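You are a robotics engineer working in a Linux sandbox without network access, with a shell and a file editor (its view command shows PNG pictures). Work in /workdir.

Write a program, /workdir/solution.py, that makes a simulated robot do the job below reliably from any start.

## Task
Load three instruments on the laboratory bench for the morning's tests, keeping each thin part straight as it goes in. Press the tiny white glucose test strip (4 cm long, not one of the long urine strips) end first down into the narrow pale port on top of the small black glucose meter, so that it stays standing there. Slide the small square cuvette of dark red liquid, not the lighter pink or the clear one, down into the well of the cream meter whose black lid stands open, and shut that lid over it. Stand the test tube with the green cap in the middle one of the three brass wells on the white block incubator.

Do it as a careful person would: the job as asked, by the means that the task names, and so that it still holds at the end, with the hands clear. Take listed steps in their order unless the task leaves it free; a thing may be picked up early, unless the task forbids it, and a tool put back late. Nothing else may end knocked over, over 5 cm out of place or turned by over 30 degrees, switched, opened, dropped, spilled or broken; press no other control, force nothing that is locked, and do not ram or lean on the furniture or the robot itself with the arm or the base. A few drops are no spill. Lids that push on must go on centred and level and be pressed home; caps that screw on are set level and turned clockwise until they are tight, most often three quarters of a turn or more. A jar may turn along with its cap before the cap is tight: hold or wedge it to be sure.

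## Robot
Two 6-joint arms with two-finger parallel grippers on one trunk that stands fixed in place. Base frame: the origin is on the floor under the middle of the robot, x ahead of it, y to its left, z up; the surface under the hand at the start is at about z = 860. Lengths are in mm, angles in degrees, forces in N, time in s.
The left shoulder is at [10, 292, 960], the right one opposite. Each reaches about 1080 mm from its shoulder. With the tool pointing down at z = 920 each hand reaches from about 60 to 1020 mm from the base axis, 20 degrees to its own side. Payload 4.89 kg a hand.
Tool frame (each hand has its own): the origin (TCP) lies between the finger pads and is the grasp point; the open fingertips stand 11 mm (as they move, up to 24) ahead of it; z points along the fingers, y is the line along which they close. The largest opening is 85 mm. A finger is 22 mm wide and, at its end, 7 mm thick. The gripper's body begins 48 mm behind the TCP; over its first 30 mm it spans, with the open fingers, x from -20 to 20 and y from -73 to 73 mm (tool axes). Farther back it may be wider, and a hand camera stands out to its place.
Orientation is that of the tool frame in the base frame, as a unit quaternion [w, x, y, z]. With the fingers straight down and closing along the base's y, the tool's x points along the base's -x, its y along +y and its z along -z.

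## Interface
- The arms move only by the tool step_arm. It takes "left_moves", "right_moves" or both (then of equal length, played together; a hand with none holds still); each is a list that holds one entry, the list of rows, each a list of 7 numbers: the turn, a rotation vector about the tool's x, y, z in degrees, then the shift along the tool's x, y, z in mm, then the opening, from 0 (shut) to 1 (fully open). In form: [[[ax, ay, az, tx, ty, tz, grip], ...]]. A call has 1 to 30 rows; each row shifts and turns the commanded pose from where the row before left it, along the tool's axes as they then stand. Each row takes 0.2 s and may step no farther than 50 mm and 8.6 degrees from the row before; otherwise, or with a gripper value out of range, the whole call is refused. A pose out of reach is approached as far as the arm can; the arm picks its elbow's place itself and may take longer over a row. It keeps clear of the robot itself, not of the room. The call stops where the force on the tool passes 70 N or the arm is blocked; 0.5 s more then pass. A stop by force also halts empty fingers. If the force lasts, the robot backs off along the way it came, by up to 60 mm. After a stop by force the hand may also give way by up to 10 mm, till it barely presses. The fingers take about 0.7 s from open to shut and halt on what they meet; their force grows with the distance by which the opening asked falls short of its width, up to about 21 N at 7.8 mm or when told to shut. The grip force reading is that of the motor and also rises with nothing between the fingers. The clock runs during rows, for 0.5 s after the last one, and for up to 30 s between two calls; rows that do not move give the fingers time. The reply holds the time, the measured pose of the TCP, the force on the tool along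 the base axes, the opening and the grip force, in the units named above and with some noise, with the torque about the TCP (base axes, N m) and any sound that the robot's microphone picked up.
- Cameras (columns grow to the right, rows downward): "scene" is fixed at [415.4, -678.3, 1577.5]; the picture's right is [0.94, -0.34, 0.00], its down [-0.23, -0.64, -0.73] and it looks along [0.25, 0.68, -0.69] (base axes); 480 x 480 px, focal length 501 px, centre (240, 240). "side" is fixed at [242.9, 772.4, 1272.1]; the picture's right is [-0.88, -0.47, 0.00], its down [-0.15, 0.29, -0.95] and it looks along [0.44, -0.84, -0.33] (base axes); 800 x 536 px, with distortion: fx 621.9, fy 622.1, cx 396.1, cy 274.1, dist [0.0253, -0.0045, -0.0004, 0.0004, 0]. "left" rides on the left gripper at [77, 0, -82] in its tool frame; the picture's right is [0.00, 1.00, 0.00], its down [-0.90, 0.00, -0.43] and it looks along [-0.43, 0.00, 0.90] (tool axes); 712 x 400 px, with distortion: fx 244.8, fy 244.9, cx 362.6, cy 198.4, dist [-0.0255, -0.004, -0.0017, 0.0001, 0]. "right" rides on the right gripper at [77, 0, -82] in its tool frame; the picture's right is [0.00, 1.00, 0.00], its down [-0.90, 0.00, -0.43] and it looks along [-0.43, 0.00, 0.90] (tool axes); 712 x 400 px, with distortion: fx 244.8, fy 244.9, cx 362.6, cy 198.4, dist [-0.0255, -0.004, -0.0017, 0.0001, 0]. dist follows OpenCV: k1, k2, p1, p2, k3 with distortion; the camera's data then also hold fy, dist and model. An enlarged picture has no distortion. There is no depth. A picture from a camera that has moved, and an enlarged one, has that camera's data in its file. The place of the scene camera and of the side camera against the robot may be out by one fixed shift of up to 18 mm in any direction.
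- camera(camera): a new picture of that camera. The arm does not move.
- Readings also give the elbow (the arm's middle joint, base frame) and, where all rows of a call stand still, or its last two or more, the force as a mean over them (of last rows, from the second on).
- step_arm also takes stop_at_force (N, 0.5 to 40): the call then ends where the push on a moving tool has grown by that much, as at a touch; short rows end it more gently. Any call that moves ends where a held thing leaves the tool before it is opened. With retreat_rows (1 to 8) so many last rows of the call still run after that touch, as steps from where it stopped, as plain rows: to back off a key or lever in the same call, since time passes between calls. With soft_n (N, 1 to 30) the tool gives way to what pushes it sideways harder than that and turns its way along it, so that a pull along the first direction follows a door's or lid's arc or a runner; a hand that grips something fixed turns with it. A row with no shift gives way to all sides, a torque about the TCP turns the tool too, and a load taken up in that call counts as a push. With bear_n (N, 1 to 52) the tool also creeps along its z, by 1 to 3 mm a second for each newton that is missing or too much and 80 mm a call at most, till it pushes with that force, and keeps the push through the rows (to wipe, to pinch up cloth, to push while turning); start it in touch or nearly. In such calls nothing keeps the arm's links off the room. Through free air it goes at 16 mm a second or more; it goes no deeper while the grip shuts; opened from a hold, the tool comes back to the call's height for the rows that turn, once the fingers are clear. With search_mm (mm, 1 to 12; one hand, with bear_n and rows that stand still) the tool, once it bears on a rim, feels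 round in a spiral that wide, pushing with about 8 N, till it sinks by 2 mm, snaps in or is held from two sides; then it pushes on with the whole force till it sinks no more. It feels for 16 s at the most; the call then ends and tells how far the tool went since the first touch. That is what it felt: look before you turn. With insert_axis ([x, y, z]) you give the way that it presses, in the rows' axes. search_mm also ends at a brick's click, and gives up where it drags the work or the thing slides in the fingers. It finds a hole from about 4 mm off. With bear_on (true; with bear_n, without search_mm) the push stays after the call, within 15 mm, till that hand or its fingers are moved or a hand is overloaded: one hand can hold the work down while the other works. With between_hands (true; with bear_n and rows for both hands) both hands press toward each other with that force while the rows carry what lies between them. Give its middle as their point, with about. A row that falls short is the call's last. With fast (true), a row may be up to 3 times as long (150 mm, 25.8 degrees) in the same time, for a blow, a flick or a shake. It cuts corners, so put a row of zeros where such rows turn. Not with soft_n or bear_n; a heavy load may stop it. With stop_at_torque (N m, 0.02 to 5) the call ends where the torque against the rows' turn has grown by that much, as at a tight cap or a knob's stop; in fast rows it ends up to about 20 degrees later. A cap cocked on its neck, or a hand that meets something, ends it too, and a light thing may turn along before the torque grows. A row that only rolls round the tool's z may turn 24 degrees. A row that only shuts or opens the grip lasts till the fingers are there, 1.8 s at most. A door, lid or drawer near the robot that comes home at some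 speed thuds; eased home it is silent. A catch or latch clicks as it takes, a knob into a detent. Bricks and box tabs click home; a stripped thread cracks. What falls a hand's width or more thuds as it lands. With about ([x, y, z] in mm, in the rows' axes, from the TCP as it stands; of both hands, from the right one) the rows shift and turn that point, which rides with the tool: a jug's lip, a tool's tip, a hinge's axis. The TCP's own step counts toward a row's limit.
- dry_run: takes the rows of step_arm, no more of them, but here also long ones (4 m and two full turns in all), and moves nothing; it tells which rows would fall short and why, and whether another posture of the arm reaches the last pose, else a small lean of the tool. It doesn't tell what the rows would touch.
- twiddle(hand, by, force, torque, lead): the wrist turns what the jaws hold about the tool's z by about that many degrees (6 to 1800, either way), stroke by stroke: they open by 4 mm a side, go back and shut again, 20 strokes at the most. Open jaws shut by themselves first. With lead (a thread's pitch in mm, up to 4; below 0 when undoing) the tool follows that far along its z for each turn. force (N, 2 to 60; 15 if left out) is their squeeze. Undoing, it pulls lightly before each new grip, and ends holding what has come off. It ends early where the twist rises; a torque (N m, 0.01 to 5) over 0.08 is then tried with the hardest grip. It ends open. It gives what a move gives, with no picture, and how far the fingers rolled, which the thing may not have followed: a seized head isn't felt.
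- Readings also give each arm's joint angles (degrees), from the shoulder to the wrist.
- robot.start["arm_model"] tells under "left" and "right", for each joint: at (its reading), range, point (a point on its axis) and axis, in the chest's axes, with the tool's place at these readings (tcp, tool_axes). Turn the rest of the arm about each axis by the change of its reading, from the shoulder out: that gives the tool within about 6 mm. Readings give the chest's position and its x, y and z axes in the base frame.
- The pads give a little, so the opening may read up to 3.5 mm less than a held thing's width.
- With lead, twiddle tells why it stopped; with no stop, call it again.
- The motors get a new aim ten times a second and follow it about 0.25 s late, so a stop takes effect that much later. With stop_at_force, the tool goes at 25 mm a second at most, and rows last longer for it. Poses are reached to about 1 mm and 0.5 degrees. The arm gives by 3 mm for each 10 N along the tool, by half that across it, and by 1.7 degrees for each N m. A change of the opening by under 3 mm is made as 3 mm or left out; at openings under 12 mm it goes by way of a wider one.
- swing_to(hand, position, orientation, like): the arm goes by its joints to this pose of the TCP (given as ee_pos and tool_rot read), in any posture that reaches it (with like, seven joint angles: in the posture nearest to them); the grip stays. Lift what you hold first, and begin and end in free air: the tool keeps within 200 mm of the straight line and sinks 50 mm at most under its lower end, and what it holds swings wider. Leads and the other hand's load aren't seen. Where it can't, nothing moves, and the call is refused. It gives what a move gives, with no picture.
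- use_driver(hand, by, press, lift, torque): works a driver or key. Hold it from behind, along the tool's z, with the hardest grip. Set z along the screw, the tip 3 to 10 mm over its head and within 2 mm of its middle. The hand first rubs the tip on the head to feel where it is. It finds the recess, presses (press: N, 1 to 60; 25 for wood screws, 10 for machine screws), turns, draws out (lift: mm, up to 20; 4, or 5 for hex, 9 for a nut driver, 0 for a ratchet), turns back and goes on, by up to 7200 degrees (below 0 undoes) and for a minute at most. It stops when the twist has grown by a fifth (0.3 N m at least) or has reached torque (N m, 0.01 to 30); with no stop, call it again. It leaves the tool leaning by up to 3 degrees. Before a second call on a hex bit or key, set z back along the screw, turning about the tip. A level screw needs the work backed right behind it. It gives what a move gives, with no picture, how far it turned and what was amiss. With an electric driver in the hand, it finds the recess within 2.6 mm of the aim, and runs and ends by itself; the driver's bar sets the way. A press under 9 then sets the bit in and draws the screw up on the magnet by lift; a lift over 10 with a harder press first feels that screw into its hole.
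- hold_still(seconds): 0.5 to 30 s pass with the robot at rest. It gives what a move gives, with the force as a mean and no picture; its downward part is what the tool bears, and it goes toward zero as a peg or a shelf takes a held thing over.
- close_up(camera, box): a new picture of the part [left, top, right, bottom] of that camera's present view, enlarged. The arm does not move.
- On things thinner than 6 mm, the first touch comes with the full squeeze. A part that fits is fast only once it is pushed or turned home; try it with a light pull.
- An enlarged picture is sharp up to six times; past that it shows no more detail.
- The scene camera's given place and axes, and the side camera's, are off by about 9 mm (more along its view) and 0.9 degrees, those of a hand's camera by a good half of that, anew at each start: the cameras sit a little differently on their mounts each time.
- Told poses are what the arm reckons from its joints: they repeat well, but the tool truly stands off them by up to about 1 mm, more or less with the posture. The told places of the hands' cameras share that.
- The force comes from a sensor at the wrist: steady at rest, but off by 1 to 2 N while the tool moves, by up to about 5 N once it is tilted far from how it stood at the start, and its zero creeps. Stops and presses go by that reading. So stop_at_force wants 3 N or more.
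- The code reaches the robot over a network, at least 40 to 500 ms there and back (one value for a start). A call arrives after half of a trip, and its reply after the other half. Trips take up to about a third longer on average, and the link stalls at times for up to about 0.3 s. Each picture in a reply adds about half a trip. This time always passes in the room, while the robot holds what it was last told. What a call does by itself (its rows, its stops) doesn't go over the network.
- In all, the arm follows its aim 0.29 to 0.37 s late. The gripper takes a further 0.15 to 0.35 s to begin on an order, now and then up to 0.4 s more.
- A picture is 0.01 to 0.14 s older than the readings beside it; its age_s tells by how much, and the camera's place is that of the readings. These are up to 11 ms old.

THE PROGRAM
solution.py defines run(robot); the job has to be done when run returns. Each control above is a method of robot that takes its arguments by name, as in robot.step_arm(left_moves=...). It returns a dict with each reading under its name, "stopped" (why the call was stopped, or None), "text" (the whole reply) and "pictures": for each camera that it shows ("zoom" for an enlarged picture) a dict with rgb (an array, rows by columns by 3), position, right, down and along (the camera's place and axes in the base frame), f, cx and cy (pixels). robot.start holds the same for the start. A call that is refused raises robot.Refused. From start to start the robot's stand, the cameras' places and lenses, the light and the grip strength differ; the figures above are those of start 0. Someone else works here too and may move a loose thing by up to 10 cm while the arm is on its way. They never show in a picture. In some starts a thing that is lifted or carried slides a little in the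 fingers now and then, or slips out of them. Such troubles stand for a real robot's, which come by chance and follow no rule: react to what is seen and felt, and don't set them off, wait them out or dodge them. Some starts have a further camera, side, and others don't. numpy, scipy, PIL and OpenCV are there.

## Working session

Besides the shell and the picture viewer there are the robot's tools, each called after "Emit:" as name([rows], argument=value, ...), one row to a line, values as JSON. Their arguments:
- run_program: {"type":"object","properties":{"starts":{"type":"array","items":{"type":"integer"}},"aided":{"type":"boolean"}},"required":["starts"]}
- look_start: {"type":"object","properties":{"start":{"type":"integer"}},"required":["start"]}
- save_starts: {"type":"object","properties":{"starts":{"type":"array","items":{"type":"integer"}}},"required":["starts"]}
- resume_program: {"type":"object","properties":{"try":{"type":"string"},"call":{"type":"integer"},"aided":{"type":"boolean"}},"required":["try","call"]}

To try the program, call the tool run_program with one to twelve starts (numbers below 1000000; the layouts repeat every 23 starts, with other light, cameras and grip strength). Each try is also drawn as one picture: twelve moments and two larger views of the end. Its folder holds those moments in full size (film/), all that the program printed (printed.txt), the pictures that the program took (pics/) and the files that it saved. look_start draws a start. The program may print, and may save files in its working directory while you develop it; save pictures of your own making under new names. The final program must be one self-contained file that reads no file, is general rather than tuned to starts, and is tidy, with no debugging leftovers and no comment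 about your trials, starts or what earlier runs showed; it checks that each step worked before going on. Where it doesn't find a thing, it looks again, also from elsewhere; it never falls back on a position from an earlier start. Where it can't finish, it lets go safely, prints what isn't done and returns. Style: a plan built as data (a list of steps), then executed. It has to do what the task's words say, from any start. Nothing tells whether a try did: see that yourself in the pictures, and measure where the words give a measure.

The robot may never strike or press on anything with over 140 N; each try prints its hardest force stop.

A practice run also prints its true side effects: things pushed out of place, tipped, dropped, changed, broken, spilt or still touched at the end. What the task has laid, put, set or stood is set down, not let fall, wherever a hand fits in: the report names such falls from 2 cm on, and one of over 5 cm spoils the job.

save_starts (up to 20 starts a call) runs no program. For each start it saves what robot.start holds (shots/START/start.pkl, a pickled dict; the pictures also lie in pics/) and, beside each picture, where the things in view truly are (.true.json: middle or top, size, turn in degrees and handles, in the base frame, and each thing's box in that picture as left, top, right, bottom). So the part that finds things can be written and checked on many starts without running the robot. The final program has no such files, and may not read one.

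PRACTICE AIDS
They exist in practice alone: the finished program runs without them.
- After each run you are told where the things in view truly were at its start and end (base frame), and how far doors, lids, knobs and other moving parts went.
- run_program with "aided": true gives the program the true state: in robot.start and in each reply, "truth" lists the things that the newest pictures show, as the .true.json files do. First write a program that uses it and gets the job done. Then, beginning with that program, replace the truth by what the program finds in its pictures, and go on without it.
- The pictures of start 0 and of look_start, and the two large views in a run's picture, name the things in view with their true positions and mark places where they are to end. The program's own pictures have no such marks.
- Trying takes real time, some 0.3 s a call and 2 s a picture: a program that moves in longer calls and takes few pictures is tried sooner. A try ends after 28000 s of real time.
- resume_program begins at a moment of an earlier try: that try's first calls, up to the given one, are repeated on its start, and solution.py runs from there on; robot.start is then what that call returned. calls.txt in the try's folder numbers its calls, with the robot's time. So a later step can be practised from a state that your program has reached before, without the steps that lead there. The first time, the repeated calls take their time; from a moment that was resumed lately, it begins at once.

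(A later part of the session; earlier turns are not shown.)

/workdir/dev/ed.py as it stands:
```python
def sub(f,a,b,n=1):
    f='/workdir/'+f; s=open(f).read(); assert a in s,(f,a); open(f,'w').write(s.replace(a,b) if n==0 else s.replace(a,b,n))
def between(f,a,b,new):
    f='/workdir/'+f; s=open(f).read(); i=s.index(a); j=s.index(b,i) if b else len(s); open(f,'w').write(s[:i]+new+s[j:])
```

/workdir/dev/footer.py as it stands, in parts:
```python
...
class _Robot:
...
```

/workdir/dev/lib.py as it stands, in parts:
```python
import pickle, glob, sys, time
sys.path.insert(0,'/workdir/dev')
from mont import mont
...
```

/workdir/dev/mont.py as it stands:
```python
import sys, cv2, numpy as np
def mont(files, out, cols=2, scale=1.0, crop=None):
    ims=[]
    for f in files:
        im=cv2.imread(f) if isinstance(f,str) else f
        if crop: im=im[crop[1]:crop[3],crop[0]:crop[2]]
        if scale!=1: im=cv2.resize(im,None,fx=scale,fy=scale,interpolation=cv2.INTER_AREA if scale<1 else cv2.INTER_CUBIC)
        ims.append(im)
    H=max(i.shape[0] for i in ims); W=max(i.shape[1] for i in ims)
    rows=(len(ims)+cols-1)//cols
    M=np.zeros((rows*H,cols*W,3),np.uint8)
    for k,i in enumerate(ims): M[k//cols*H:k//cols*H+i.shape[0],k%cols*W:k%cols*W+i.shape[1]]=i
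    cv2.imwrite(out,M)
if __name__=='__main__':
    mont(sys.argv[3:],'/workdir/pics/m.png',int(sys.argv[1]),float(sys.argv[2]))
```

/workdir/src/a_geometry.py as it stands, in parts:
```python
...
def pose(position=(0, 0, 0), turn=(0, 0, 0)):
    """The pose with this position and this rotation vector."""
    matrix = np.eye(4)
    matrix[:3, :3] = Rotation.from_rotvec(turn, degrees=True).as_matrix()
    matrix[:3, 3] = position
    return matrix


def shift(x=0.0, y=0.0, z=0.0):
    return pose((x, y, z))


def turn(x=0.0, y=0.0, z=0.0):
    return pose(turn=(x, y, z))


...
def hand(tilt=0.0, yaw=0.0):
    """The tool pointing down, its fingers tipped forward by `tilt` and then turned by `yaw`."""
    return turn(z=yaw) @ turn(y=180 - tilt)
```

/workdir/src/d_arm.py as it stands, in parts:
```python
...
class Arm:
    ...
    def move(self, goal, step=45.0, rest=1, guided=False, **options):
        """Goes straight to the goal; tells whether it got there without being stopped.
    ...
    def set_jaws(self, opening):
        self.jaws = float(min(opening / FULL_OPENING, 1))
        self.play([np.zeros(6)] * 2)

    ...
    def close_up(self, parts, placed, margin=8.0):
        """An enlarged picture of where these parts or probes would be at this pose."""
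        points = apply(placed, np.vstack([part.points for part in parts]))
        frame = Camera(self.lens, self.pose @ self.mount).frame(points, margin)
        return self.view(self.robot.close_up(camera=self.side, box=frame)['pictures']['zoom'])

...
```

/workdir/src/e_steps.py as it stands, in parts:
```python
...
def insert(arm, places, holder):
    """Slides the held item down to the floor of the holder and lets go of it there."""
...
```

```bash
cd /workdir && awk '{print $2,$3,$4,$6,$7,$8,$9,$10}' runs/014_start23/trace.txt | tr -d '[]' | awk '{printf "%s %s %d %d %d; ",$1,$2,$4,$5,$6}' ; cat > solution.py <<'EOF'
def run(robot):
    s = 'right' if robot.start['right_opening'] < 20 else 'left'
    r = robot.step_arm(**{s + '_moves': [[[0, 0, 0, 0, 0, 0, 0.4]] * 4]})
    print(r['text'].split('\n')[-1], r['stopped'])
    r = robot.hold_still(seconds=3)
    print([l for l in r['text'].split('\n') if 'heard' in l or 'sound' in l])
    for c in (s, 'scene'):
        r = robot.camera(camera=c)
        print([t for t in r['truth'] if t['name'] in ('glucose strip', 'sample cuvette', 'reagent tube')])
EOF
```

```text
1 calibrate 444 166 1226; 2 go 330 250 1150; 6 calibrate 535 -287 1169; 7 go 330 -250 1150; 11 go 540 -400 1100; 14 go 589 -497 1040; 15 go 589 -497 1009; 17 go 590 -420 1000; 19 pick 590 -419 1000; 20 go 590 -419 1040; 21 go 540 -400 1100; 24 go 591 -458 1040; 25 go 591 -458 983; 27 go 689 -380 983; 28 go 689 -380 938; 30 go 690 -380 937; 31 go 690 -380 907; 33 pick 690 -380 906; 34 go 690 -380 955; 35 go 690 -379 998; 36 go 590 -420 998; 39 lower_into 610 -419 985; 40 lower_into 610 -419 980; 41 lower_into 610 -419 969; 42 insert 610 -419 956; 43 insert 610 -420 962; 44 go 610 -420 997; 46 go 609 -420 1040; 47 go 650 -130 1120; 48 go 720 -130 1120; 51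 go 839 -102 1120; 52 go 839 -102 1041; 54 go 889 -58 1041; 56 go 899 -80 1041; 57 go 899 -80 1021; 59 pick 899 -80 1021; 60 go 650 -80 1040; 61 go 540 -130 1100; 64 go 599 -60 1099; 65 go 599 -60 999; 67 go 604 -60 949; 69 go 603 -60 945; 70 go 603 -60 915; 72 pick 603 -60 915; 73 go 603 -60 965; 74 go 603 -59 1049; 75 go 650 -80 1049; 76 go 898 -80 1021; 79 lower_into 898 -80 1011; 80 lower_into 898 -80 1006; 81 lower_into 898 -80 995; 82 insert 898 -80 976; 83 insert 898 -80 983; 84 go 898 -80 1016; 86 shut_lid 898 -79 1016; 87 go 898 -80 1021; 89 go 898 -80 1060; 90 go 819 -80 1060; 92 go 973 -80 1063; 93 go 991 -80 1046; 94 shut_lid 991 -80 1046; 95 go 978 -80 1052; 96 go 964 -80 1057; 97 go 950 -80 1059; 98 go 936 -80 1060; 99 go 921 -80 1059; 100 go 907 -80 1056; 101 go 894 -80 1052; 102 go 881 -80 1045; 103 go 869 -80 1037; 104 go 858 -80 1028; 105 go 848 -80 1017; 106 go 840 -80 1006; 107 shut_lid 831 -80 988; 108 shut_lid 834 -80 993; 109 go 811 -80 1013; 110 go 819 -80 1060; 112 go 650 -80 1060; 113 go 400 -280 1150; 114 go 650 130 1120; 115 go 720 130 1120; 118 go 848 99 1118; 120 go 898 149 1119; 121 go 898 149 1105; 123 pick 898 149 1105; 124 go 650 149 1105; 125 go 540 400 1100; 128 go 611 406 1035; 130 go 595 494 1035; 132 go 593 448 1035; 133 go 593 448 995; 135 go 593 448 990; 136 go 593 448 960; 138 pick 593 448 960; 139 go 593 448 1030; 140 go 593 448 1095; 141 go 650 149 1106; 142 go 898 149 1106; 145 lower_into 897 149 1090; 146 lower_into 897 149 1085; 147 lower_into 897 149 1074; 148 insert 897 149 1038; 149 insert 896 150 1043; 150 go 898 149 1079; 152 go 650 149 1079; 153 go 400 280 1150; 
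```

Emit:
resume_program(try="014_start23", call=75, aided=true)

```text
start 23: the program ran to its end; ended at 102 s after 4 calls; force stops 0; side effects: none; picture: runs/016_start23/film.png
truly, at the start (base frame, mm): glucose strip middle [690.0, -380.0, 884.0], turned -90.0 degrees; glucose meter strip port top [610.0, -420.0, 920.0], turned -90.0 degrees; sample cuvette middle [610.0, -60.0, 888.0], turned -90.0 degrees; haemoglobin meter cuvette well top [905.0, -80.0, 932.0], turned -90.0 degrees; haemoglobin meter lid middle [986.0, -80.0, 977.0], turned to 95.0 degrees (shut 0.0, open 95.0); reagent tube middle [600.0, 450.0, 915.0], turned -90.0 degrees; block incubator middle well top [905.0, 150.0, 948.0], turned -90.0 degrees; sponge middle [600.0, -230.0, 876.0]; glucose meter middle [595.0, -420.0, 897.0], turned -90.0 degrees; blood tube middle [580.0, 200.0, 915.0], turned -90.0 degrees; dropper cap middle [600.0, -510.0, 911.0], turned -90.0 degrees; control cuvette middle [610.0, -100.0, 888.0], turned -90.0 degrees; blood tube middle [620.0, 160.0, 915.0], turned -90.0 degrees; blood tube middle [580.0, 280.0, 915.0], turned -90.0 degrees; strip stand middle [690.0, -398.0, 869.0], turned -90.0 degrees; label printer print key middle [800.0, -350.0, 937.0], slid to -0.0 (shut 0.0, open 2.0)
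truly, at the end (base frame, mm): glucose strip middle [610.0, -420.0, 940.0], turned -90.0 degrees; glucose meter strip port top [610.0, -420.0, 920.0], turned -90.0 degrees; sample cuvette middle [685.0, 41.0, 866.0], turned -26.0 degrees; haemoglobin meter cuvette well top [905.0, -80.0, 932.0], turned -90.0 degrees; haemoglobin meter lid middle [986.0, -80.0, 977.0], turned to 95.0 degrees (shut 0.0, open 95.0); reagent tube middle [600.0, 450.0, 915.0], turned -90.0 degrees; block incubator middle well top [905.0, 150.0, 948.0], turned -90.0 degrees; control cuvette middle [610.0, -100.0, 888.0], turned -90.0 degrees; blank cuvette middle [610.0, -20.0, 888.0], turned -90.0 degrees; cuvette stand middle [610.0, -60.0, 870.0], turned -90.0 degrees; haemoglobin meter zero key middle [769.0, -80.0, 902.0], slid to -0.0 (shut 0.0, open 2.0); haemoglobin meter read key middle [769.0, -125.0, 902.0], slid to -0.0 (shut 0.0, open 2.0); haemoglobin meter power switch middle [768.0, -30.0, 903.0], turned to -0.0 degrees (shut 0.0, open 24.0); sponge middle [600.0, -230.0, 876.0]; block incubator heat dial middle [768.0, 108.0, 919.0], turned to 0.0 degrees (shut 0.0, open 90.0); haemoglobin meter middle [850.0, -80.0, 906.0], turned -90.0 degrees
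truly, parts that move: haemoglobin meter lid turns from 0 (shut) to 95 (open) degrees: 95 at the start, 95 to 95 on the way, 95 at the end; label printer print key slides from 0 (shut) to 2 (open) mm: -0 at the start, -0 to -0 on the way, -0 at the end; label printer power switch turns from 0 (shut) to 24 (open) degrees: -0 at the start, -0 to -0 on the way, -0 at the end; urine strip reader power switch turns from 0 (shut) to 24 (open) degrees: -0 at the start, -0 to -0 on the way, -0 at the end; urine strip reader start key slides from 0 (shut) to 2 (open) mm: -0 at the start, -0 to -0 on the way, -0 at the end; haemoglobin meter read key slides from 0 (shut) to 2 (open) mm: -0 at the start, -0 to -0 on the way, -0 at the end; haemoglobin meter zero key slides from 0 (shut) to 2 (open) mm: -0 at the start, -0 to -0 on the way, -0 at the end; haemoglobin meter power switch turns from 0 (shut) to 24 (open) degrees: -0 at the start, -0 to -0 on the way, -0 at the end
heard: thud None
[]
[{'name': 'glucose strip', 'centre': [610.0, -420.0, 940.0], 'size': [7.0, 2.0, 40.0], 'yaw': -90.0, 'tilt': 0, 'foot_top_z': [920.0, 960.0]}, {'name': 'sample cuvette', 'centre': [685.0, 41.0, 866.0], 'size': [13.0, 13.0, 46.0], 'yaw': -26.0, 'tilt': 90, 'foot_top_z': [860.0, 873.0]}, {'name': 'reagent tube', 'centre': [600.0, 450.0, 915.0], 'size': [16.0, 15.0, 100.0], 'yaw': -90.0, 'tilt': 0, 'foot_top_z': [865.0, 965.0]}]
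[{'name': 'glucose strip', 'centre': [610.0, -420.0, 940.0], 'size': [7.0, 2.0, 40.0], 'yaw': -90.0, 'tilt': 0, 'foot_top_z': [920.0, 960.0]}, {'name': 'sample cuvette', 'centre': [685.0, 41.0, 866.0], 'size': [13.0, 13.0, 46.0], 'yaw': -26.0, 'tilt': 90, 'foot_top_z': [860.0, 873.0]}, {'name': 'reagent tube', 'centre': [600.0, 450.0, 915.0], 'size': [16.0, 15.0, 100.0], 'yaw': -90.0, 'tilt': 0, 'foot_top_z': [865.0, 965.0]}]
```

Emit:
resume_program(try="014_start23", call=141, aided=true)

```text
start 23: the program ran to its end; ended at 199 s after 4 calls; force stops 0; side effects: reagent was dropped, not set down; picture: runs/017_start23/film.png
truly, at the start (base frame, mm): glucose strip middle [690.0, -380.0, 884.0], turned -90.0 degrees; glucose meter strip port top [610.0, -420.0, 920.0], turned -90.0 degrees; sample cuvette middle [610.0, -60.0, 888.0], turned -90.0 degrees; haemoglobin meter cuvette well top [905.0, -80.0, 932.0], turned -90.0 degrees; haemoglobin meter lid middle [986.0, -80.0, 977.0], turned to 95.0 degrees (shut 0.0, open 95.0); reagent tube middle [600.0, 450.0, 915.0], turned -90.0 degrees; block incubator middle well top [905.0, 150.0, 948.0], turned -90.0 degrees; sponge middle [600.0, -230.0, 876.0]; glucose meter middle [595.0, -420.0, 897.0], turned -90.0 degrees; blood tube middle [580.0, 200.0, 915.0], turned -90.0 degrees; dropper cap middle [600.0, -510.0, 911.0], turned -90.0 degrees; control cuvette middle [610.0, -100.0, 888.0], turned -90.0 degrees; blood tube middle [620.0, 160.0, 915.0], turned -90.0 degrees; blood tube middle [580.0, 280.0, 915.0], turned -90.0 degrees; strip stand middle [690.0, -398.0, 869.0], turned -90.0 degrees; label printer print key middle [800.0, -350.0, 937.0], slid to -0.0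 (shut 0.0, open 2.0)
truly, at the end (base frame, mm): glucose strip middle [610.0, -420.0, 940.0], turned -90.0 degrees; glucose meter strip port top [610.0, -420.0, 920.0], turned -90.0 degrees; sample cuvette middle [905.0, -82.0, 955.0], turned -90.0 degrees; haemoglobin meter cuvette well top [905.0, -81.0, 932.0], turned -90.0 degrees; haemoglobin meter lid middle [900.0, -81.0, 966.0], turned to -0.0 degrees (shut 0.0, open 95.0); reagent tube middle [656.0, 150.0, 910.0], turned -123.0 degrees; block incubator middle well top [905.0, 150.0, 948.0], turned -90.0 degrees; blood tube middle [620.0, 160.0, 915.0], turned -90.0 degrees; blood tube middle [580.0, 200.0, 915.0], turned -90.0 degrees; blood tube middle [620.0, 240.0, 915.0], turned -90.0 degrees; block incubator heat dial middle [768.0, 108.0, 919.0], turned to 0.0 degrees (shut 0.0, open 90.0); block incubator power switch middle [767.0, 205.0, 910.0], turned to -0.0 degrees (shut 0.0, open 24.0); sample rack middle [600.0, 220.0, 885.0], turned -90.0 degrees; blood tube middle [580.0, 280.0, 915.0], turned -90.0 degrees; centrifuge timer dial middle [708.0, 344.0, 932.0], turned to 0.0 degrees (shut 0.0, open 120.0); blank cuvette middle [610.0, -20.0, 888.0], turned -90.0 degrees
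truly, parts that move: haemoglobin meter lid turns from 0 (shut) to 95 (open) degrees: 95 at the start, -0 to 95 on the way, -0 at the end; label printer print key slides from 0 (shut) to 2 (open) mm: -0 at the start, -0 to -0 on the way, -0 at the end; haemoglobin meter zero key slides from 0 (shut) to 2 (open) mm: -0 at the start, -0 to -0 on the way, -0 at the end; haemoglobin meter read key slides from 0 (shut) to 2 (open) mm: -0 at the start, -0 to -0 on the way, -0 at the end; haemoglobin meter power switch turns from 0 (shut) to 24 (open) degrees: -0 at the start, -0 to -0 on the way, -0 at the end; block incubator heat dial turns from 0 (shut) to 90 (open) degrees: 0 at the start, 0 to 0 on the way, 0 at the end; label printer lid turns from 0 (shut) to 95 (open) degrees: -0 at the start, -0 to -0 on the way, -0 at the end; block incubator power switch turns from 0 (shut) to 24 (open) degrees: -0 at the start, -0 to -0 on the way, -0 at the end
heard: thud None
[]
[{'name': 'glucose strip', 'centre': [610.0, -420.0, 940.0], 'size': [7.0, 2.0, 40.0], 'yaw': -90.0, 'tilt': 0, 'foot_top_z': [920.0, 960.0]}, {'name': 'sample cuvette', 'centre': [905.0, -82.0, 955.0], 'size': [13.0, 13.0, 46.0], 'yaw': -90.0, 'tilt': 0, 'foot_top_z': [932.0, 978.0]}, {'name': 'reagent tube', 'centre': [656.0, 150.0, 910.0], 'size': [16.0, 15.0, 100.0], 'yaw': -123.0, 'tilt': 0, 'foot_top_z': [860.0, 960.0]}]
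[{'name': 'glucose strip', 'centre': [610.0, -420.0, 940.0], 'size': [7.0, 2.0, 40.0], 'yaw': -90.0, 'tilt': 0, 'foot_top_z': [920.0, 960.0]}, {'name': 'sample cuvette', 'centre': [905.0, -82.0, 955.0], 'size': [13.0, 13.0, 46.0], 'yaw': -90.0, 'tilt': 0, 'foot_top_z': [932.0, 978.0]}, {'name': 'reagent tube', 'centre': [656.0, 150.0, 910.0], 'size': [16.0, 15.0, 100.0], 'yaw': -123.0, 'tilt': 0, 'foot_top_z': [860.0, 960.0]}]
```

```bash
cd /workdir
cat > dev/mk.sh <<'EOF'
#!/bin/sh
cd /workdir; cat src/*.py dev/footer.py dev/resume.py $1 > solution.py; python3 -m py_compile solution.py
EOF
chmod +x dev/mk.sh
cat > dev/resume.py <<'EOF'

def resume_arm(robot, side, jaws=None):
    r = _Robot(robot)
    r.start = dict(r.camera(camera=side))
    a = Arm(r, side)
    a.jaws = a.opening / 85 if jaws is None else jaws
    return a
def truth(arm, name):
    for c in (arm.side, 'scene'):
        for t in arm.robot.camera(camera=c)['truth']:
            if t['name'] == name: return t
def brief(t): return t and (t['centre'], t['yaw'], t['tilt'], t['foot_top_z'])
EOF
cat > dev/x1.py <<'EOF'
def run(robot):
    a = resume_arm(robot, 'right', 0.0)
    a.go(shift(430, -330, 1000) @ hand(0, -90))
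    a.go(shift(430, -330, 912) @ hand(0, -90) @ turn(x=20))
    a.set_jaws(30)
    a.go(shift(430, -330, 1000) @ hand(0, -90))
    print(brief(truth(a, 'glucose strip')))
    t = truth(a, 'glucose strip')
    p = shift(*t['centre'])
    a.go(shift(0, 0, 100) @ p @ hand(0, 0))
    a.close_up([Part(box((-25, 25), (-25, 25), (0, 1)), 'dark')], p)
EOF
dev/mk.sh dev/x1.py
```

```text
(no output)
```

Emit:
resume_program(try="014_start23", call=36, aided=true)

```text
start 23: the program crashed; ended at 48 s after 1 calls; force stops 0; side effects: glucose strip is still touched; picture: runs/018_start23/film.png
truly, at the start (base frame, mm): glucose strip middle [690.0, -380.0, 884.0], turned -90.0 degrees; glucose meter strip port top [610.0, -420.0, 920.0], turned -90.0 degrees; sample cuvette middle [610.0, -60.0, 888.0], turned -90.0 degrees; haemoglobin meter cuvette well top [905.0, -80.0, 932.0], turned -90.0 degrees; haemoglobin meter lid middle [986.0, -80.0, 977.0], turned to 95.0 degrees (shut 0.0, open 95.0); reagent tube middle [600.0, 450.0, 915.0], turned -90.0 degrees; block incubator middle well top [905.0, 150.0, 948.0], turned -90.0 degrees; sponge middle [600.0, -230.0, 876.0]; glucose meter middle [595.0, -420.0, 897.0], turned -90.0 degrees; blood tube middle [580.0, 200.0, 915.0], turned -90.0 degrees; dropper cap middle [600.0, -510.0, 911.0], turned -90.0 degrees; control cuvette middle [610.0, -100.0, 888.0], turned -90.0 degrees; blood tube middle [620.0, 160.0, 915.0], turned -90.0 degrees; blood tube middle [580.0, 280.0, 915.0], turned -90.0 degrees; strip stand middle [690.0, -398.0, 869.0], turned -90.0 degrees; label printer print key middle [800.0, -350.0, 937.0], slid to -0.0 (shut 0.0, open 2.0)
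truly, at the end (base frame, mm): glucose strip middle [590.0, -421.0, 976.0], turned -90.0 degrees; glucose meter strip port top [610.0, -420.0, 920.0], turned -90.0 degrees; sample cuvette middle [610.0, -60.0, 888.0], turned -90.0 degrees; haemoglobin meter cuvette well top [905.0, -80.0, 932.0], turned -90.0 degrees; haemoglobin meter lid middle [986.0, -80.0, 977.0], turned to 95.0 degrees (shut 0.0, open 95.0); reagent tube middle [600.0, 450.0, 915.0], turned -90.0 degrees; block incubator middle well top [905.0, 150.0, 948.0], turned -90.0 degrees; glucose meter middle [595.0, -420.0, 897.0], turned -90.0 degrees; dropper cap middle [600.0, -510.0, 911.0], turned -90.0 degrees; control dropper middle [600.0, -510.0, 890.0], turned -90.0 degrees; strip stand middle [690.0, -398.0, 869.0], turned -90.0 degrees; label printer power switch middle [768.0, -366.0, 902.0], turned to -0.0 degrees (shut 0.0, open 24.0); sponge middle [600.0, -230.0, 876.0]; urine strip reader power switch middle [796.0, -500.0, 944.0], turned to -0.0 degrees (shut 0.0, open 24.0); label printer print key middle [800.0, -350.0, 937.0], slid to -0.0 (shut 0.0, open 2.0); urine test strip middle [590.0, -665.0, 883.0], turned 0.0 degrees
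truly, parts that move: haemoglobin meter lid turns from 0 (shut) to 95 (open) degrees: 95 at the start, 95 to 95 on the way, 95 at the end; label printer print key slides from 0 (shut) to 2 (open) mm: -0 at the start, -0 to -0 on the way, -0 at the end; label printer power switch turns from 0 (shut) to 24 (open) degrees: -0 at the start, -0 to -0 on the way, -0 at the end; urine strip reader power switch turns from 0 (shut) to 24 (open) degrees: -0 at the start, -0 to -0 on the way, -0 at the end; urine strip reader start key slides from 0 (shut) to 2 (open) mm: -0 at the start, -0 to -0 on the way, -0 at the end
Traceback (most recent call last):
  File "solution.py", line 964, in run
    a = resume_arm(robot, 'right', 0.0)
  File "solution.py", line 955, in resume_arm
    a = Arm(r, side)
  File "solution.py", line 468, in __init__
    self.read(robot.start)
    ~~~~~~~~~^^^^^^^^^^^^^
  File "solution.py", line 476, in read
    w, x, y, z = reply[f'{self.side}_tool_rot']
                 ~~~~~^^^^^^^^^^^^^^^^^^^^^^^^^
KeyError: 'right_tool_rot'
```

```bash
cd /workdir && python3 - <<'EOF'
import sys; sys.path.insert(0,'/workdir/dev')
from ed import *
sub('dev/resume.py',"r.start = dict(r.camera(camera=side))","r.start = dict(robot.start, pictures=r.camera(camera=side)['pictures'])")
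EOF
dev/mk.sh dev/x1.py
```

```text
(no output)
```

Emit:
resume_program(try="014_start23", call=36, aided=true)

```text
start 23: the program ran to its end; ended at 58 s after 9 calls; force stops 0; side effects: none; picture: runs/019_start23/film.png
truly, at the start (base frame, mm): glucose strip middle [690.0, -380.0, 884.0], turned -90.0 degrees; glucose meter strip port top [610.0, -420.0, 920.0], turned -90.0 degrees; sample cuvette middle [610.0, -60.0, 888.0], turned -90.0 degrees; haemoglobin meter cuvette well top [905.0, -80.0, 932.0], turned -90.0 degrees; haemoglobin meter lid middle [986.0, -80.0, 977.0], turned to 95.0 degrees (shut 0.0, open 95.0); reagent tube middle [600.0, 450.0, 915.0], turned -90.0 degrees; block incubator middle well top [905.0, 150.0, 948.0], turned -90.0 degrees; sponge middle [600.0, -230.0, 876.0]; glucose meter middle [595.0, -420.0, 897.0], turned -90.0 degrees; blood tube middle [580.0, 200.0, 915.0], turned -90.0 degrees; dropper cap middle [600.0, -510.0, 911.0], turned -90.0 degrees; control cuvette middle [610.0, -100.0, 888.0], turned -90.0 degrees; blood tube middle [620.0, 160.0, 915.0], turned -90.0 degrees; blood tube middle [580.0, 280.0, 915.0], turned -90.0 degrees; strip stand middle [690.0, -398.0, 869.0], turned -90.0 degrees; label printer print key middle [800.0, -350.0, 937.0], slid to -0.0 (shut 0.0, open 2.0)
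truly, at the end (base frame, mm): glucose strip middle [432.0, -329.0, 861.0], turned -90.0 degrees; glucose meter strip port top [610.0, -420.0, 920.0], turned -90.0 degrees; sample cuvette middle [610.0, -60.0, 888.0], turned -90.0 degrees; haemoglobin meter cuvette well top [905.0, -80.0, 932.0], turned -90.0 degrees; haemoglobin meter lid middle [986.0, -80.0, 977.0], turned to 95.0 degrees (shut 0.0, open 95.0); reagent tube middle [600.0, 450.0, 915.0], turned -90.0 degrees; block incubator middle well top [905.0, 150.0, 948.0], turned -90.0 degrees; glucose meter middle [595.0, -420.0, 897.0], turned -90.0 degrees; sponge middle [600.0, -230.0, 876.0]; dropper cap middle [600.0, -510.0, 911.0], turned -90.0 degrees; control dropper middle [600.0, -510.0, 890.0], turned -90.0 degrees; strip stand middle [690.0, -398.0, 869.0], turned -90.0 degrees; control cuvette middle [610.0, -100.0, 888.0], turned -90.0 degrees; cuvette stand middle [610.0, -60.0, 870.0], turned -90.0 degrees; blood tube middle [580.0, 280.0, 915.0], turned -90.0 degrees; label printer power switch middle [768.0, -366.0, 902.0], turned to -0.0 degrees (shut 0.0, open 24.0)
truly, parts that move: haemoglobin meter lid turns from 0 (shut) to 95 (open) degrees: 95 at the start, 95 to 95 on the way, 95 at the end; label printer print key slides from 0 (shut) to 2 (open) mm: -0 at the start, -0 to -0 on the way, -0 at the end; label printer power switch turns from 0 (shut) to 24 (open) degrees: -0 at the start, -0 to -0 on the way, -0 at the end; urine strip reader power switch turns from 0 (shut) to 24 (open) degrees: -0 at the start, -0 to -0 on the way, -0 at the end
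([432.0, -329.0, 861.0], -90.0, 90, [860.0, 862.0])
```

```bash
cd /workdir && ls runs/019_start23/pics runs/016_start23/pics runs/010_start1/pics | tr '\n' ' ' | cut -c1-1500; cat dev/lib.py
```

```text
runs/010_start1/pics: 000_left.json 000_left.png 000_right.json 000_right.png 000_scene.json 000_scene.png 000_side.json 000_side.png 003_zoom.json 003_zoom.png 004_zoom.json 004_zoom.png 006_zoom.json 006_zoom.png 009_zoom.json 009_zoom.png 010_zoom.json 010_zoom.png 012_zoom.json 012_zoom.png 014_right.json 014_right.png 015_zoom.json 015_zoom.png 018_right.json 018_right.png 019_zoom.json 019_zoom.png 024_zoom.json 024_zoom.png 027_zoom.json 027_zoom.png 031_zoom.json 031_zoom.png 035_zoom.json 035_zoom.png 039_zoom.json 039_zoom.png 049_right.json 049_right.png 050_zoom.json 050_zoom.png 055_zoom.json 055_zoom.png 059_right.json 059_right.png 061_zoom.json 061_zoom.png 062_zoom.json 062_zoom.png 063_zoom.json 063_zoom.png 065_right.json 065_right.png 066_zoom.json 066_zoom.png 067_zoom.json 067_zoom.png 068_zoom.json 068_zoom.png 069_zoom.json 069_zoom.png 070_zoom.json 070_zoom.png 073_right.json 073_right.png 074_zoom.json 074_zoom.png 075_zoom.json 075_zoom.png 076_zoom.json 076_zoom.png 077_zoom.json 077_zoom.png 080_right.json 080_right.png 081_zoom.json 081_zoom.png 082_zoom.json 082_zoom.png 084_right.json 084_right.png 085_zoom.json 085_zoom.png 086_zoom.json 086_zoom.png 088_zoom.json 088_zoom.png 089_zoom.json 089_zoom.png 090_zoom.json 090_zoom.png 092_right.json 092_right.png 093_zoom.json 093_zoom.png 095_zoom.json 095_zoom.png 097_right.json 097_right.png 098_zoom.json 098_zoom.png 099_zoom.json 099_zoom.png 100_zoom.json 100_zoom.png 101_zoom.json 101_zoom.
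import pickle, glob, sys, time
sys.path.insert(0,'/workdir/dev')
from mont import mont
exec(''.join(open(f).read() for f in sorted(glob.glob('/workdir/src/*.py'))))
np.set_printoptions(precision=2, suppress=True, linewidth=200)
_c={}
def log(run):
    if run not in _c: _c[run]={e['name']:e for e in pickle.load(open(f'/workdir/runs/{run}/log.pkl','rb'))}
    return _c[run]
def tru(e,n):
    t=[t for t in e['truth'] if t['name']==n][0]; return np.array(t.get('centre',t.get('top')))
def vec(T): return np.r_[T[:3,3],rotation_vector(T)]
def told(p):
    T=np.eye(4); T[:3]=np.column_stack([p[k] for k in('right','down','along','position')]); T[:3,:3]=Rotation.from_matrix(T[:3,:3]).as_matrix(); return T
def fview(run,name):
    e=log(run)[name]; s=int(run.split('start')[1]); return View(e['pic'],told(e['pic'])@np.load(f'/workdir/dev/fm_{e["hand"][0]}{s}.npy'))
def draw(view,parts,placed,col=(255,255,0),im=None,probes=()):
    if im is None: im=np.clip(view.rgb[...,::-1]*170,0,255).astype(np.uint8).copy()
    for l in outlines([view],parts,placed):
        for p in view.project(apply(placed,l.points)): cv2.circle(im,tuple(int(v) for v in p*16),12,col,-1,cv2.LINE_AA,4)
    for pr in probes:
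        for p in view.project(apply(placed,pr.points)): cv2.circle(im,tuple(int(v) for v in p),3,(0,255,0) if pr.wanted else (0,0,255),1)
    return im
TRUE={STRIP.name:('glucose strip',-20),PORT.name:('glucose meter strip port',0),CUVETTE.name:('sample cuvette',-23),WELL.name:('haemoglobin meter cuvette well',0),TUBE.name:('reagent tube',-50),BRASS_WELL.name:('block incubator middle well',0)}
def place(e,th): n,dz=TRUE[th.name]; return tru(e,n)+[0,0,dz]
```

```bash
cd /workdir && ls runs/019_start23/pics runs/016_start23/pics | grep png | tr '\n' ' '; python3 - <<'EOF'
import cv2,glob,sys
sys.path.insert(0,'dev'); from mont import mont
f=sorted(glob.glob('runs/019_start23/pics/*.png')); g=sorted(glob.glob('runs/016_start23/pics/*right.png'))
ims=[cv2.imread(x) for x in (f[-1],[x for x in f if 'right' in x][-1],g[-1],'runs/010_start1/pics/059_right.png')]
mont(ims,'pics/m.png',2,1)
EOF
```

```text
095_right.png 096_scene.png 046_right.png 052_right.png 053_right.png 056_zoom.png 
```

View /workdir/pics/m.png

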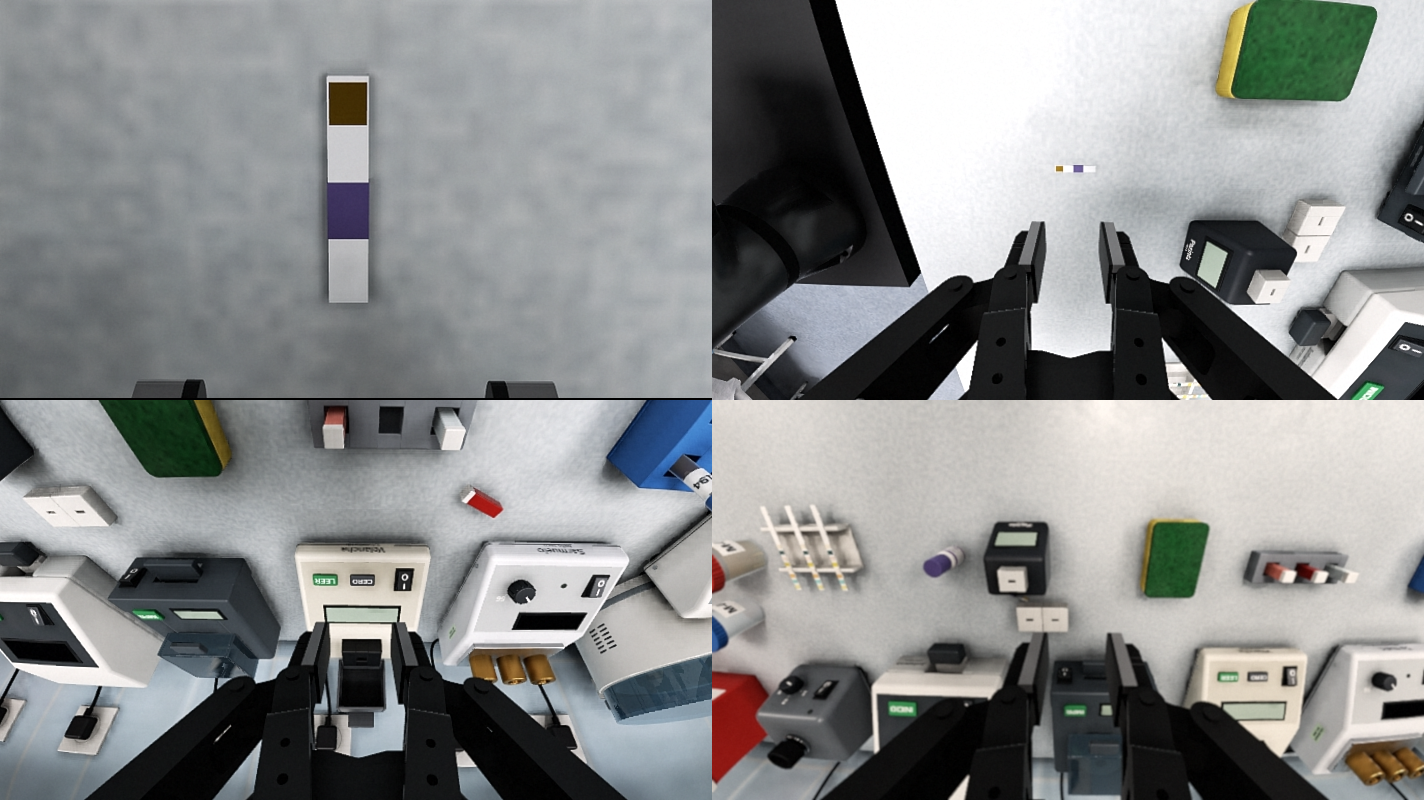

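```bash
cd /workdir && tail -2 runs/019_start23/calls.txt; cat > dev/x2.py <<'EOF'
def run(robot):
    a = resume_arm(robot, 'right')
    def rep(tag): print(tag, a.pose[:3, 3], _S['F'], a.opening, brief(truth(a, 'glucose strip')))
    for tilt, along in ((0, 0), (-45, 12)):
        t = truth(a, 'glucose strip'); c = np.array(t['centre']); yaw = (t['yaw'] + 180) % 180 - 90
        a.set_jaws(16)
        g = shift(c[0], c[1], 860) @ turn(z=yaw) @ shift(x=along) @ shift(z=4.83) @ hand(tilt) @ shift(6.09 * (tilt != 0), 0, -19)
        a.go(shift(z=30) @ g)
        a.go(shift(z=5) @ g, step=10, stop_at_force=4)
        print(a.move(shift(z=-5) @ g, step=1, stop_at_force=3), g[:3, 3]); rep('touch')
        a.set_jaws(0); rep('shut')
        a.go(shift(z=20) @ a.aim, step=5); rep('lift')
        a.close_up([Part(box((-25, 25), (-15, 15), (0, 25)), 'dark')], a.pose)
        if tilt == 0:
            a.move(shift(z=-25) @ a.aim, step=2, stop_at_force=3); a.set_jaws(16); a.go(shift(z=40) @ a.aim); rep('laid')
    a.go(shift(z=80) @ a.aim)
    a.go(shift(430, -330, 930) @ hand(45)); rep('erect')
    a.close_up([Part(box((-25, 25), (-15, 15), (0, 45)), 'dark')], a.pose)
    for f in (3, 5, 8):
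        a.move(shift(430, -330, 890) @ hand(45), step=2, stop_at_force=f); rep('press %d' % f)
        a.go(shift(z=6) @ a.aim)
EOF
dev/mk.sh dev/x2.py
```

```text
44 58.0 s step_arm
45 58.1 s close_up
```

Emit:
resume_program(try="019_start23", call=44, aided=true)

```text
start 23: the program crashed; ended at 87 s after 25 calls; force stops 0; side effects: none; picture: runs/020_start23/film.png
truly, at the start (base frame, mm): glucose strip middle [690.0, -380.0, 884.0], turned -90.0 degrees; glucose meter strip port top [610.0, -420.0, 920.0], turned -90.0 degrees; sample cuvette middle [610.0, -60.0, 888.0], turned -90.0 degrees; haemoglobin meter cuvette well top [905.0, -80.0, 932.0], turned -90.0 degrees; haemoglobin meter lid middle [986.0, -80.0, 977.0], turned to 95.0 degrees (shut 0.0, open 95.0); reagent tube middle [600.0, 450.0, 915.0], turned -90.0 degrees; block incubator middle well top [905.0, 150.0, 948.0], turned -90.0 degrees; sponge middle [600.0, -230.0, 876.0]; glucose meter middle [595.0, -420.0, 897.0], turned -90.0 degrees; blood tube middle [580.0, 200.0, 915.0], turned -90.0 degrees; dropper cap middle [600.0, -510.0, 911.0], turned -90.0 degrees; control cuvette middle [610.0, -100.0, 888.0], turned -90.0 degrees; blood tube middle [620.0, 160.0, 915.0], turned -90.0 degrees; blood tube middle [580.0, 280.0, 915.0], turned -90.0 degrees; strip stand middle [690.0, -398.0, 869.0], turned -90.0 degrees; label printer print key middle [800.0, -350.0, 937.0], slid to -0.0 (shut 0.0, open 2.0)
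truly, at the end (base frame, mm): glucose strip middle [431.0, -327.0, 861.0], turned -104.0 degrees; glucose meter strip port top [610.0, -420.0, 920.0], turned -90.0 degrees; sample cuvette middle [610.0, -60.0, 888.0], turned -90.0 degrees; haemoglobin meter cuvette well top [905.0, -80.0, 932.0], turned -90.0 degrees; haemoglobin meter lid middle [986.0, -80.0, 977.0], turned to 95.0 degrees (shut 0.0, open 95.0); reagent tube middle [600.0, 450.0, 915.0], turned -90.0 degrees; block incubator middle well top [905.0, 150.0, 948.0], turned -90.0 degrees; glucose meter middle [595.0, -420.0, 897.0], turned -90.0 degrees; sponge middle [600.0, -230.0, 876.0]; dropper cap middle [600.0, -510.0, 911.0], turned -90.0 degrees; control dropper middle [600.0, -510.0, 890.0], turned -90.0 degrees; strip stand middle [690.0, -398.0, 869.0], turned -90.0 degrees; control cuvette middle [610.0, -100.0, 888.0], turned -90.0 degrees; cuvette stand middle [610.0, -60.0, 870.0], turned -90.0 degrees; label printer power switch middle [768.0, -366.0, 902.0], turned to -0.0 degrees (shut 0.0, open 24.0); blood tube middle [580.0, 280.0, 915.0], turned -90.0 degrees
truly, parts that move: haemoglobin meter lid turns from 0 (shut) to 95 (open) degrees: 95 at the start, 95 to 95 on the way, 95 at the end; label printer print key slides from 0 (shut) to 2 (open) mm: -0 at the start, -0 to -0 on the way, -0 at the end; label printer power switch turns from 0 (shut) to 24 (open) degrees: -0 at the start, -0 to -0 on the way, -0 at the end; urine strip reader power switch turns from 0 (shut) to 24 (open) degrees: -0 at the start, -0 to -0 on the way, -0 at the end
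False [ 432.   -329.    883.83]
touch [ 432.  -328.5  884.4] [1.1, -0.5, -0.3] 15.8 ([432.0, -329.0, 861.0], -90.0, 90, [860.0, 862.0])
shut [ 432.  -328.5  884.5] [1.1, -0.5, 0.2] 5.8 ([432.0, -329.0, 861.0], -90.0, 90, [860.0, 862.0])
lift [ 431.8 -328.4  903.8] [0.8, -0.8, -0.2] 5.8 ([432.0, -329.0, 880.0], -90.0, 90, [879.0, 881.0])
laid [ 432.4 -328.5  924. ] [0.9, -0.3, -0.6] 15.8 ([432.0, -328.0, 861.0], -90.0, 90, [860.0, 862.0])
False [ 453.13 -328.    882.57]
touch [ 453.8 -328.7  885.1] [1.1, -0.9, 0.5] 15.8 ([432.0, -328.0, 861.0], -90.0, 90, [860.0, 862.0])
shut [ 453.8 -328.1  885.9] [2.2, -1.6, 3.5] 0.0 ([431.0, -327.0, 861.0], -104.0, 90, [860.0, 862.0])
Traceback (most recent call last):
  File "solution.py", line 974, in run
    a.go(shift(z=20) @ a.aim, step=5); rep('lift')
    ~~~~^^^^^^^^^^^^^^^^^^^^^^^^^^^^^
  File "solution.py", line 528, in go
    raise Setback(f'the {self.side} arm was held up on its way')
<run_path>.Setback: the right arm was held up on its way
```

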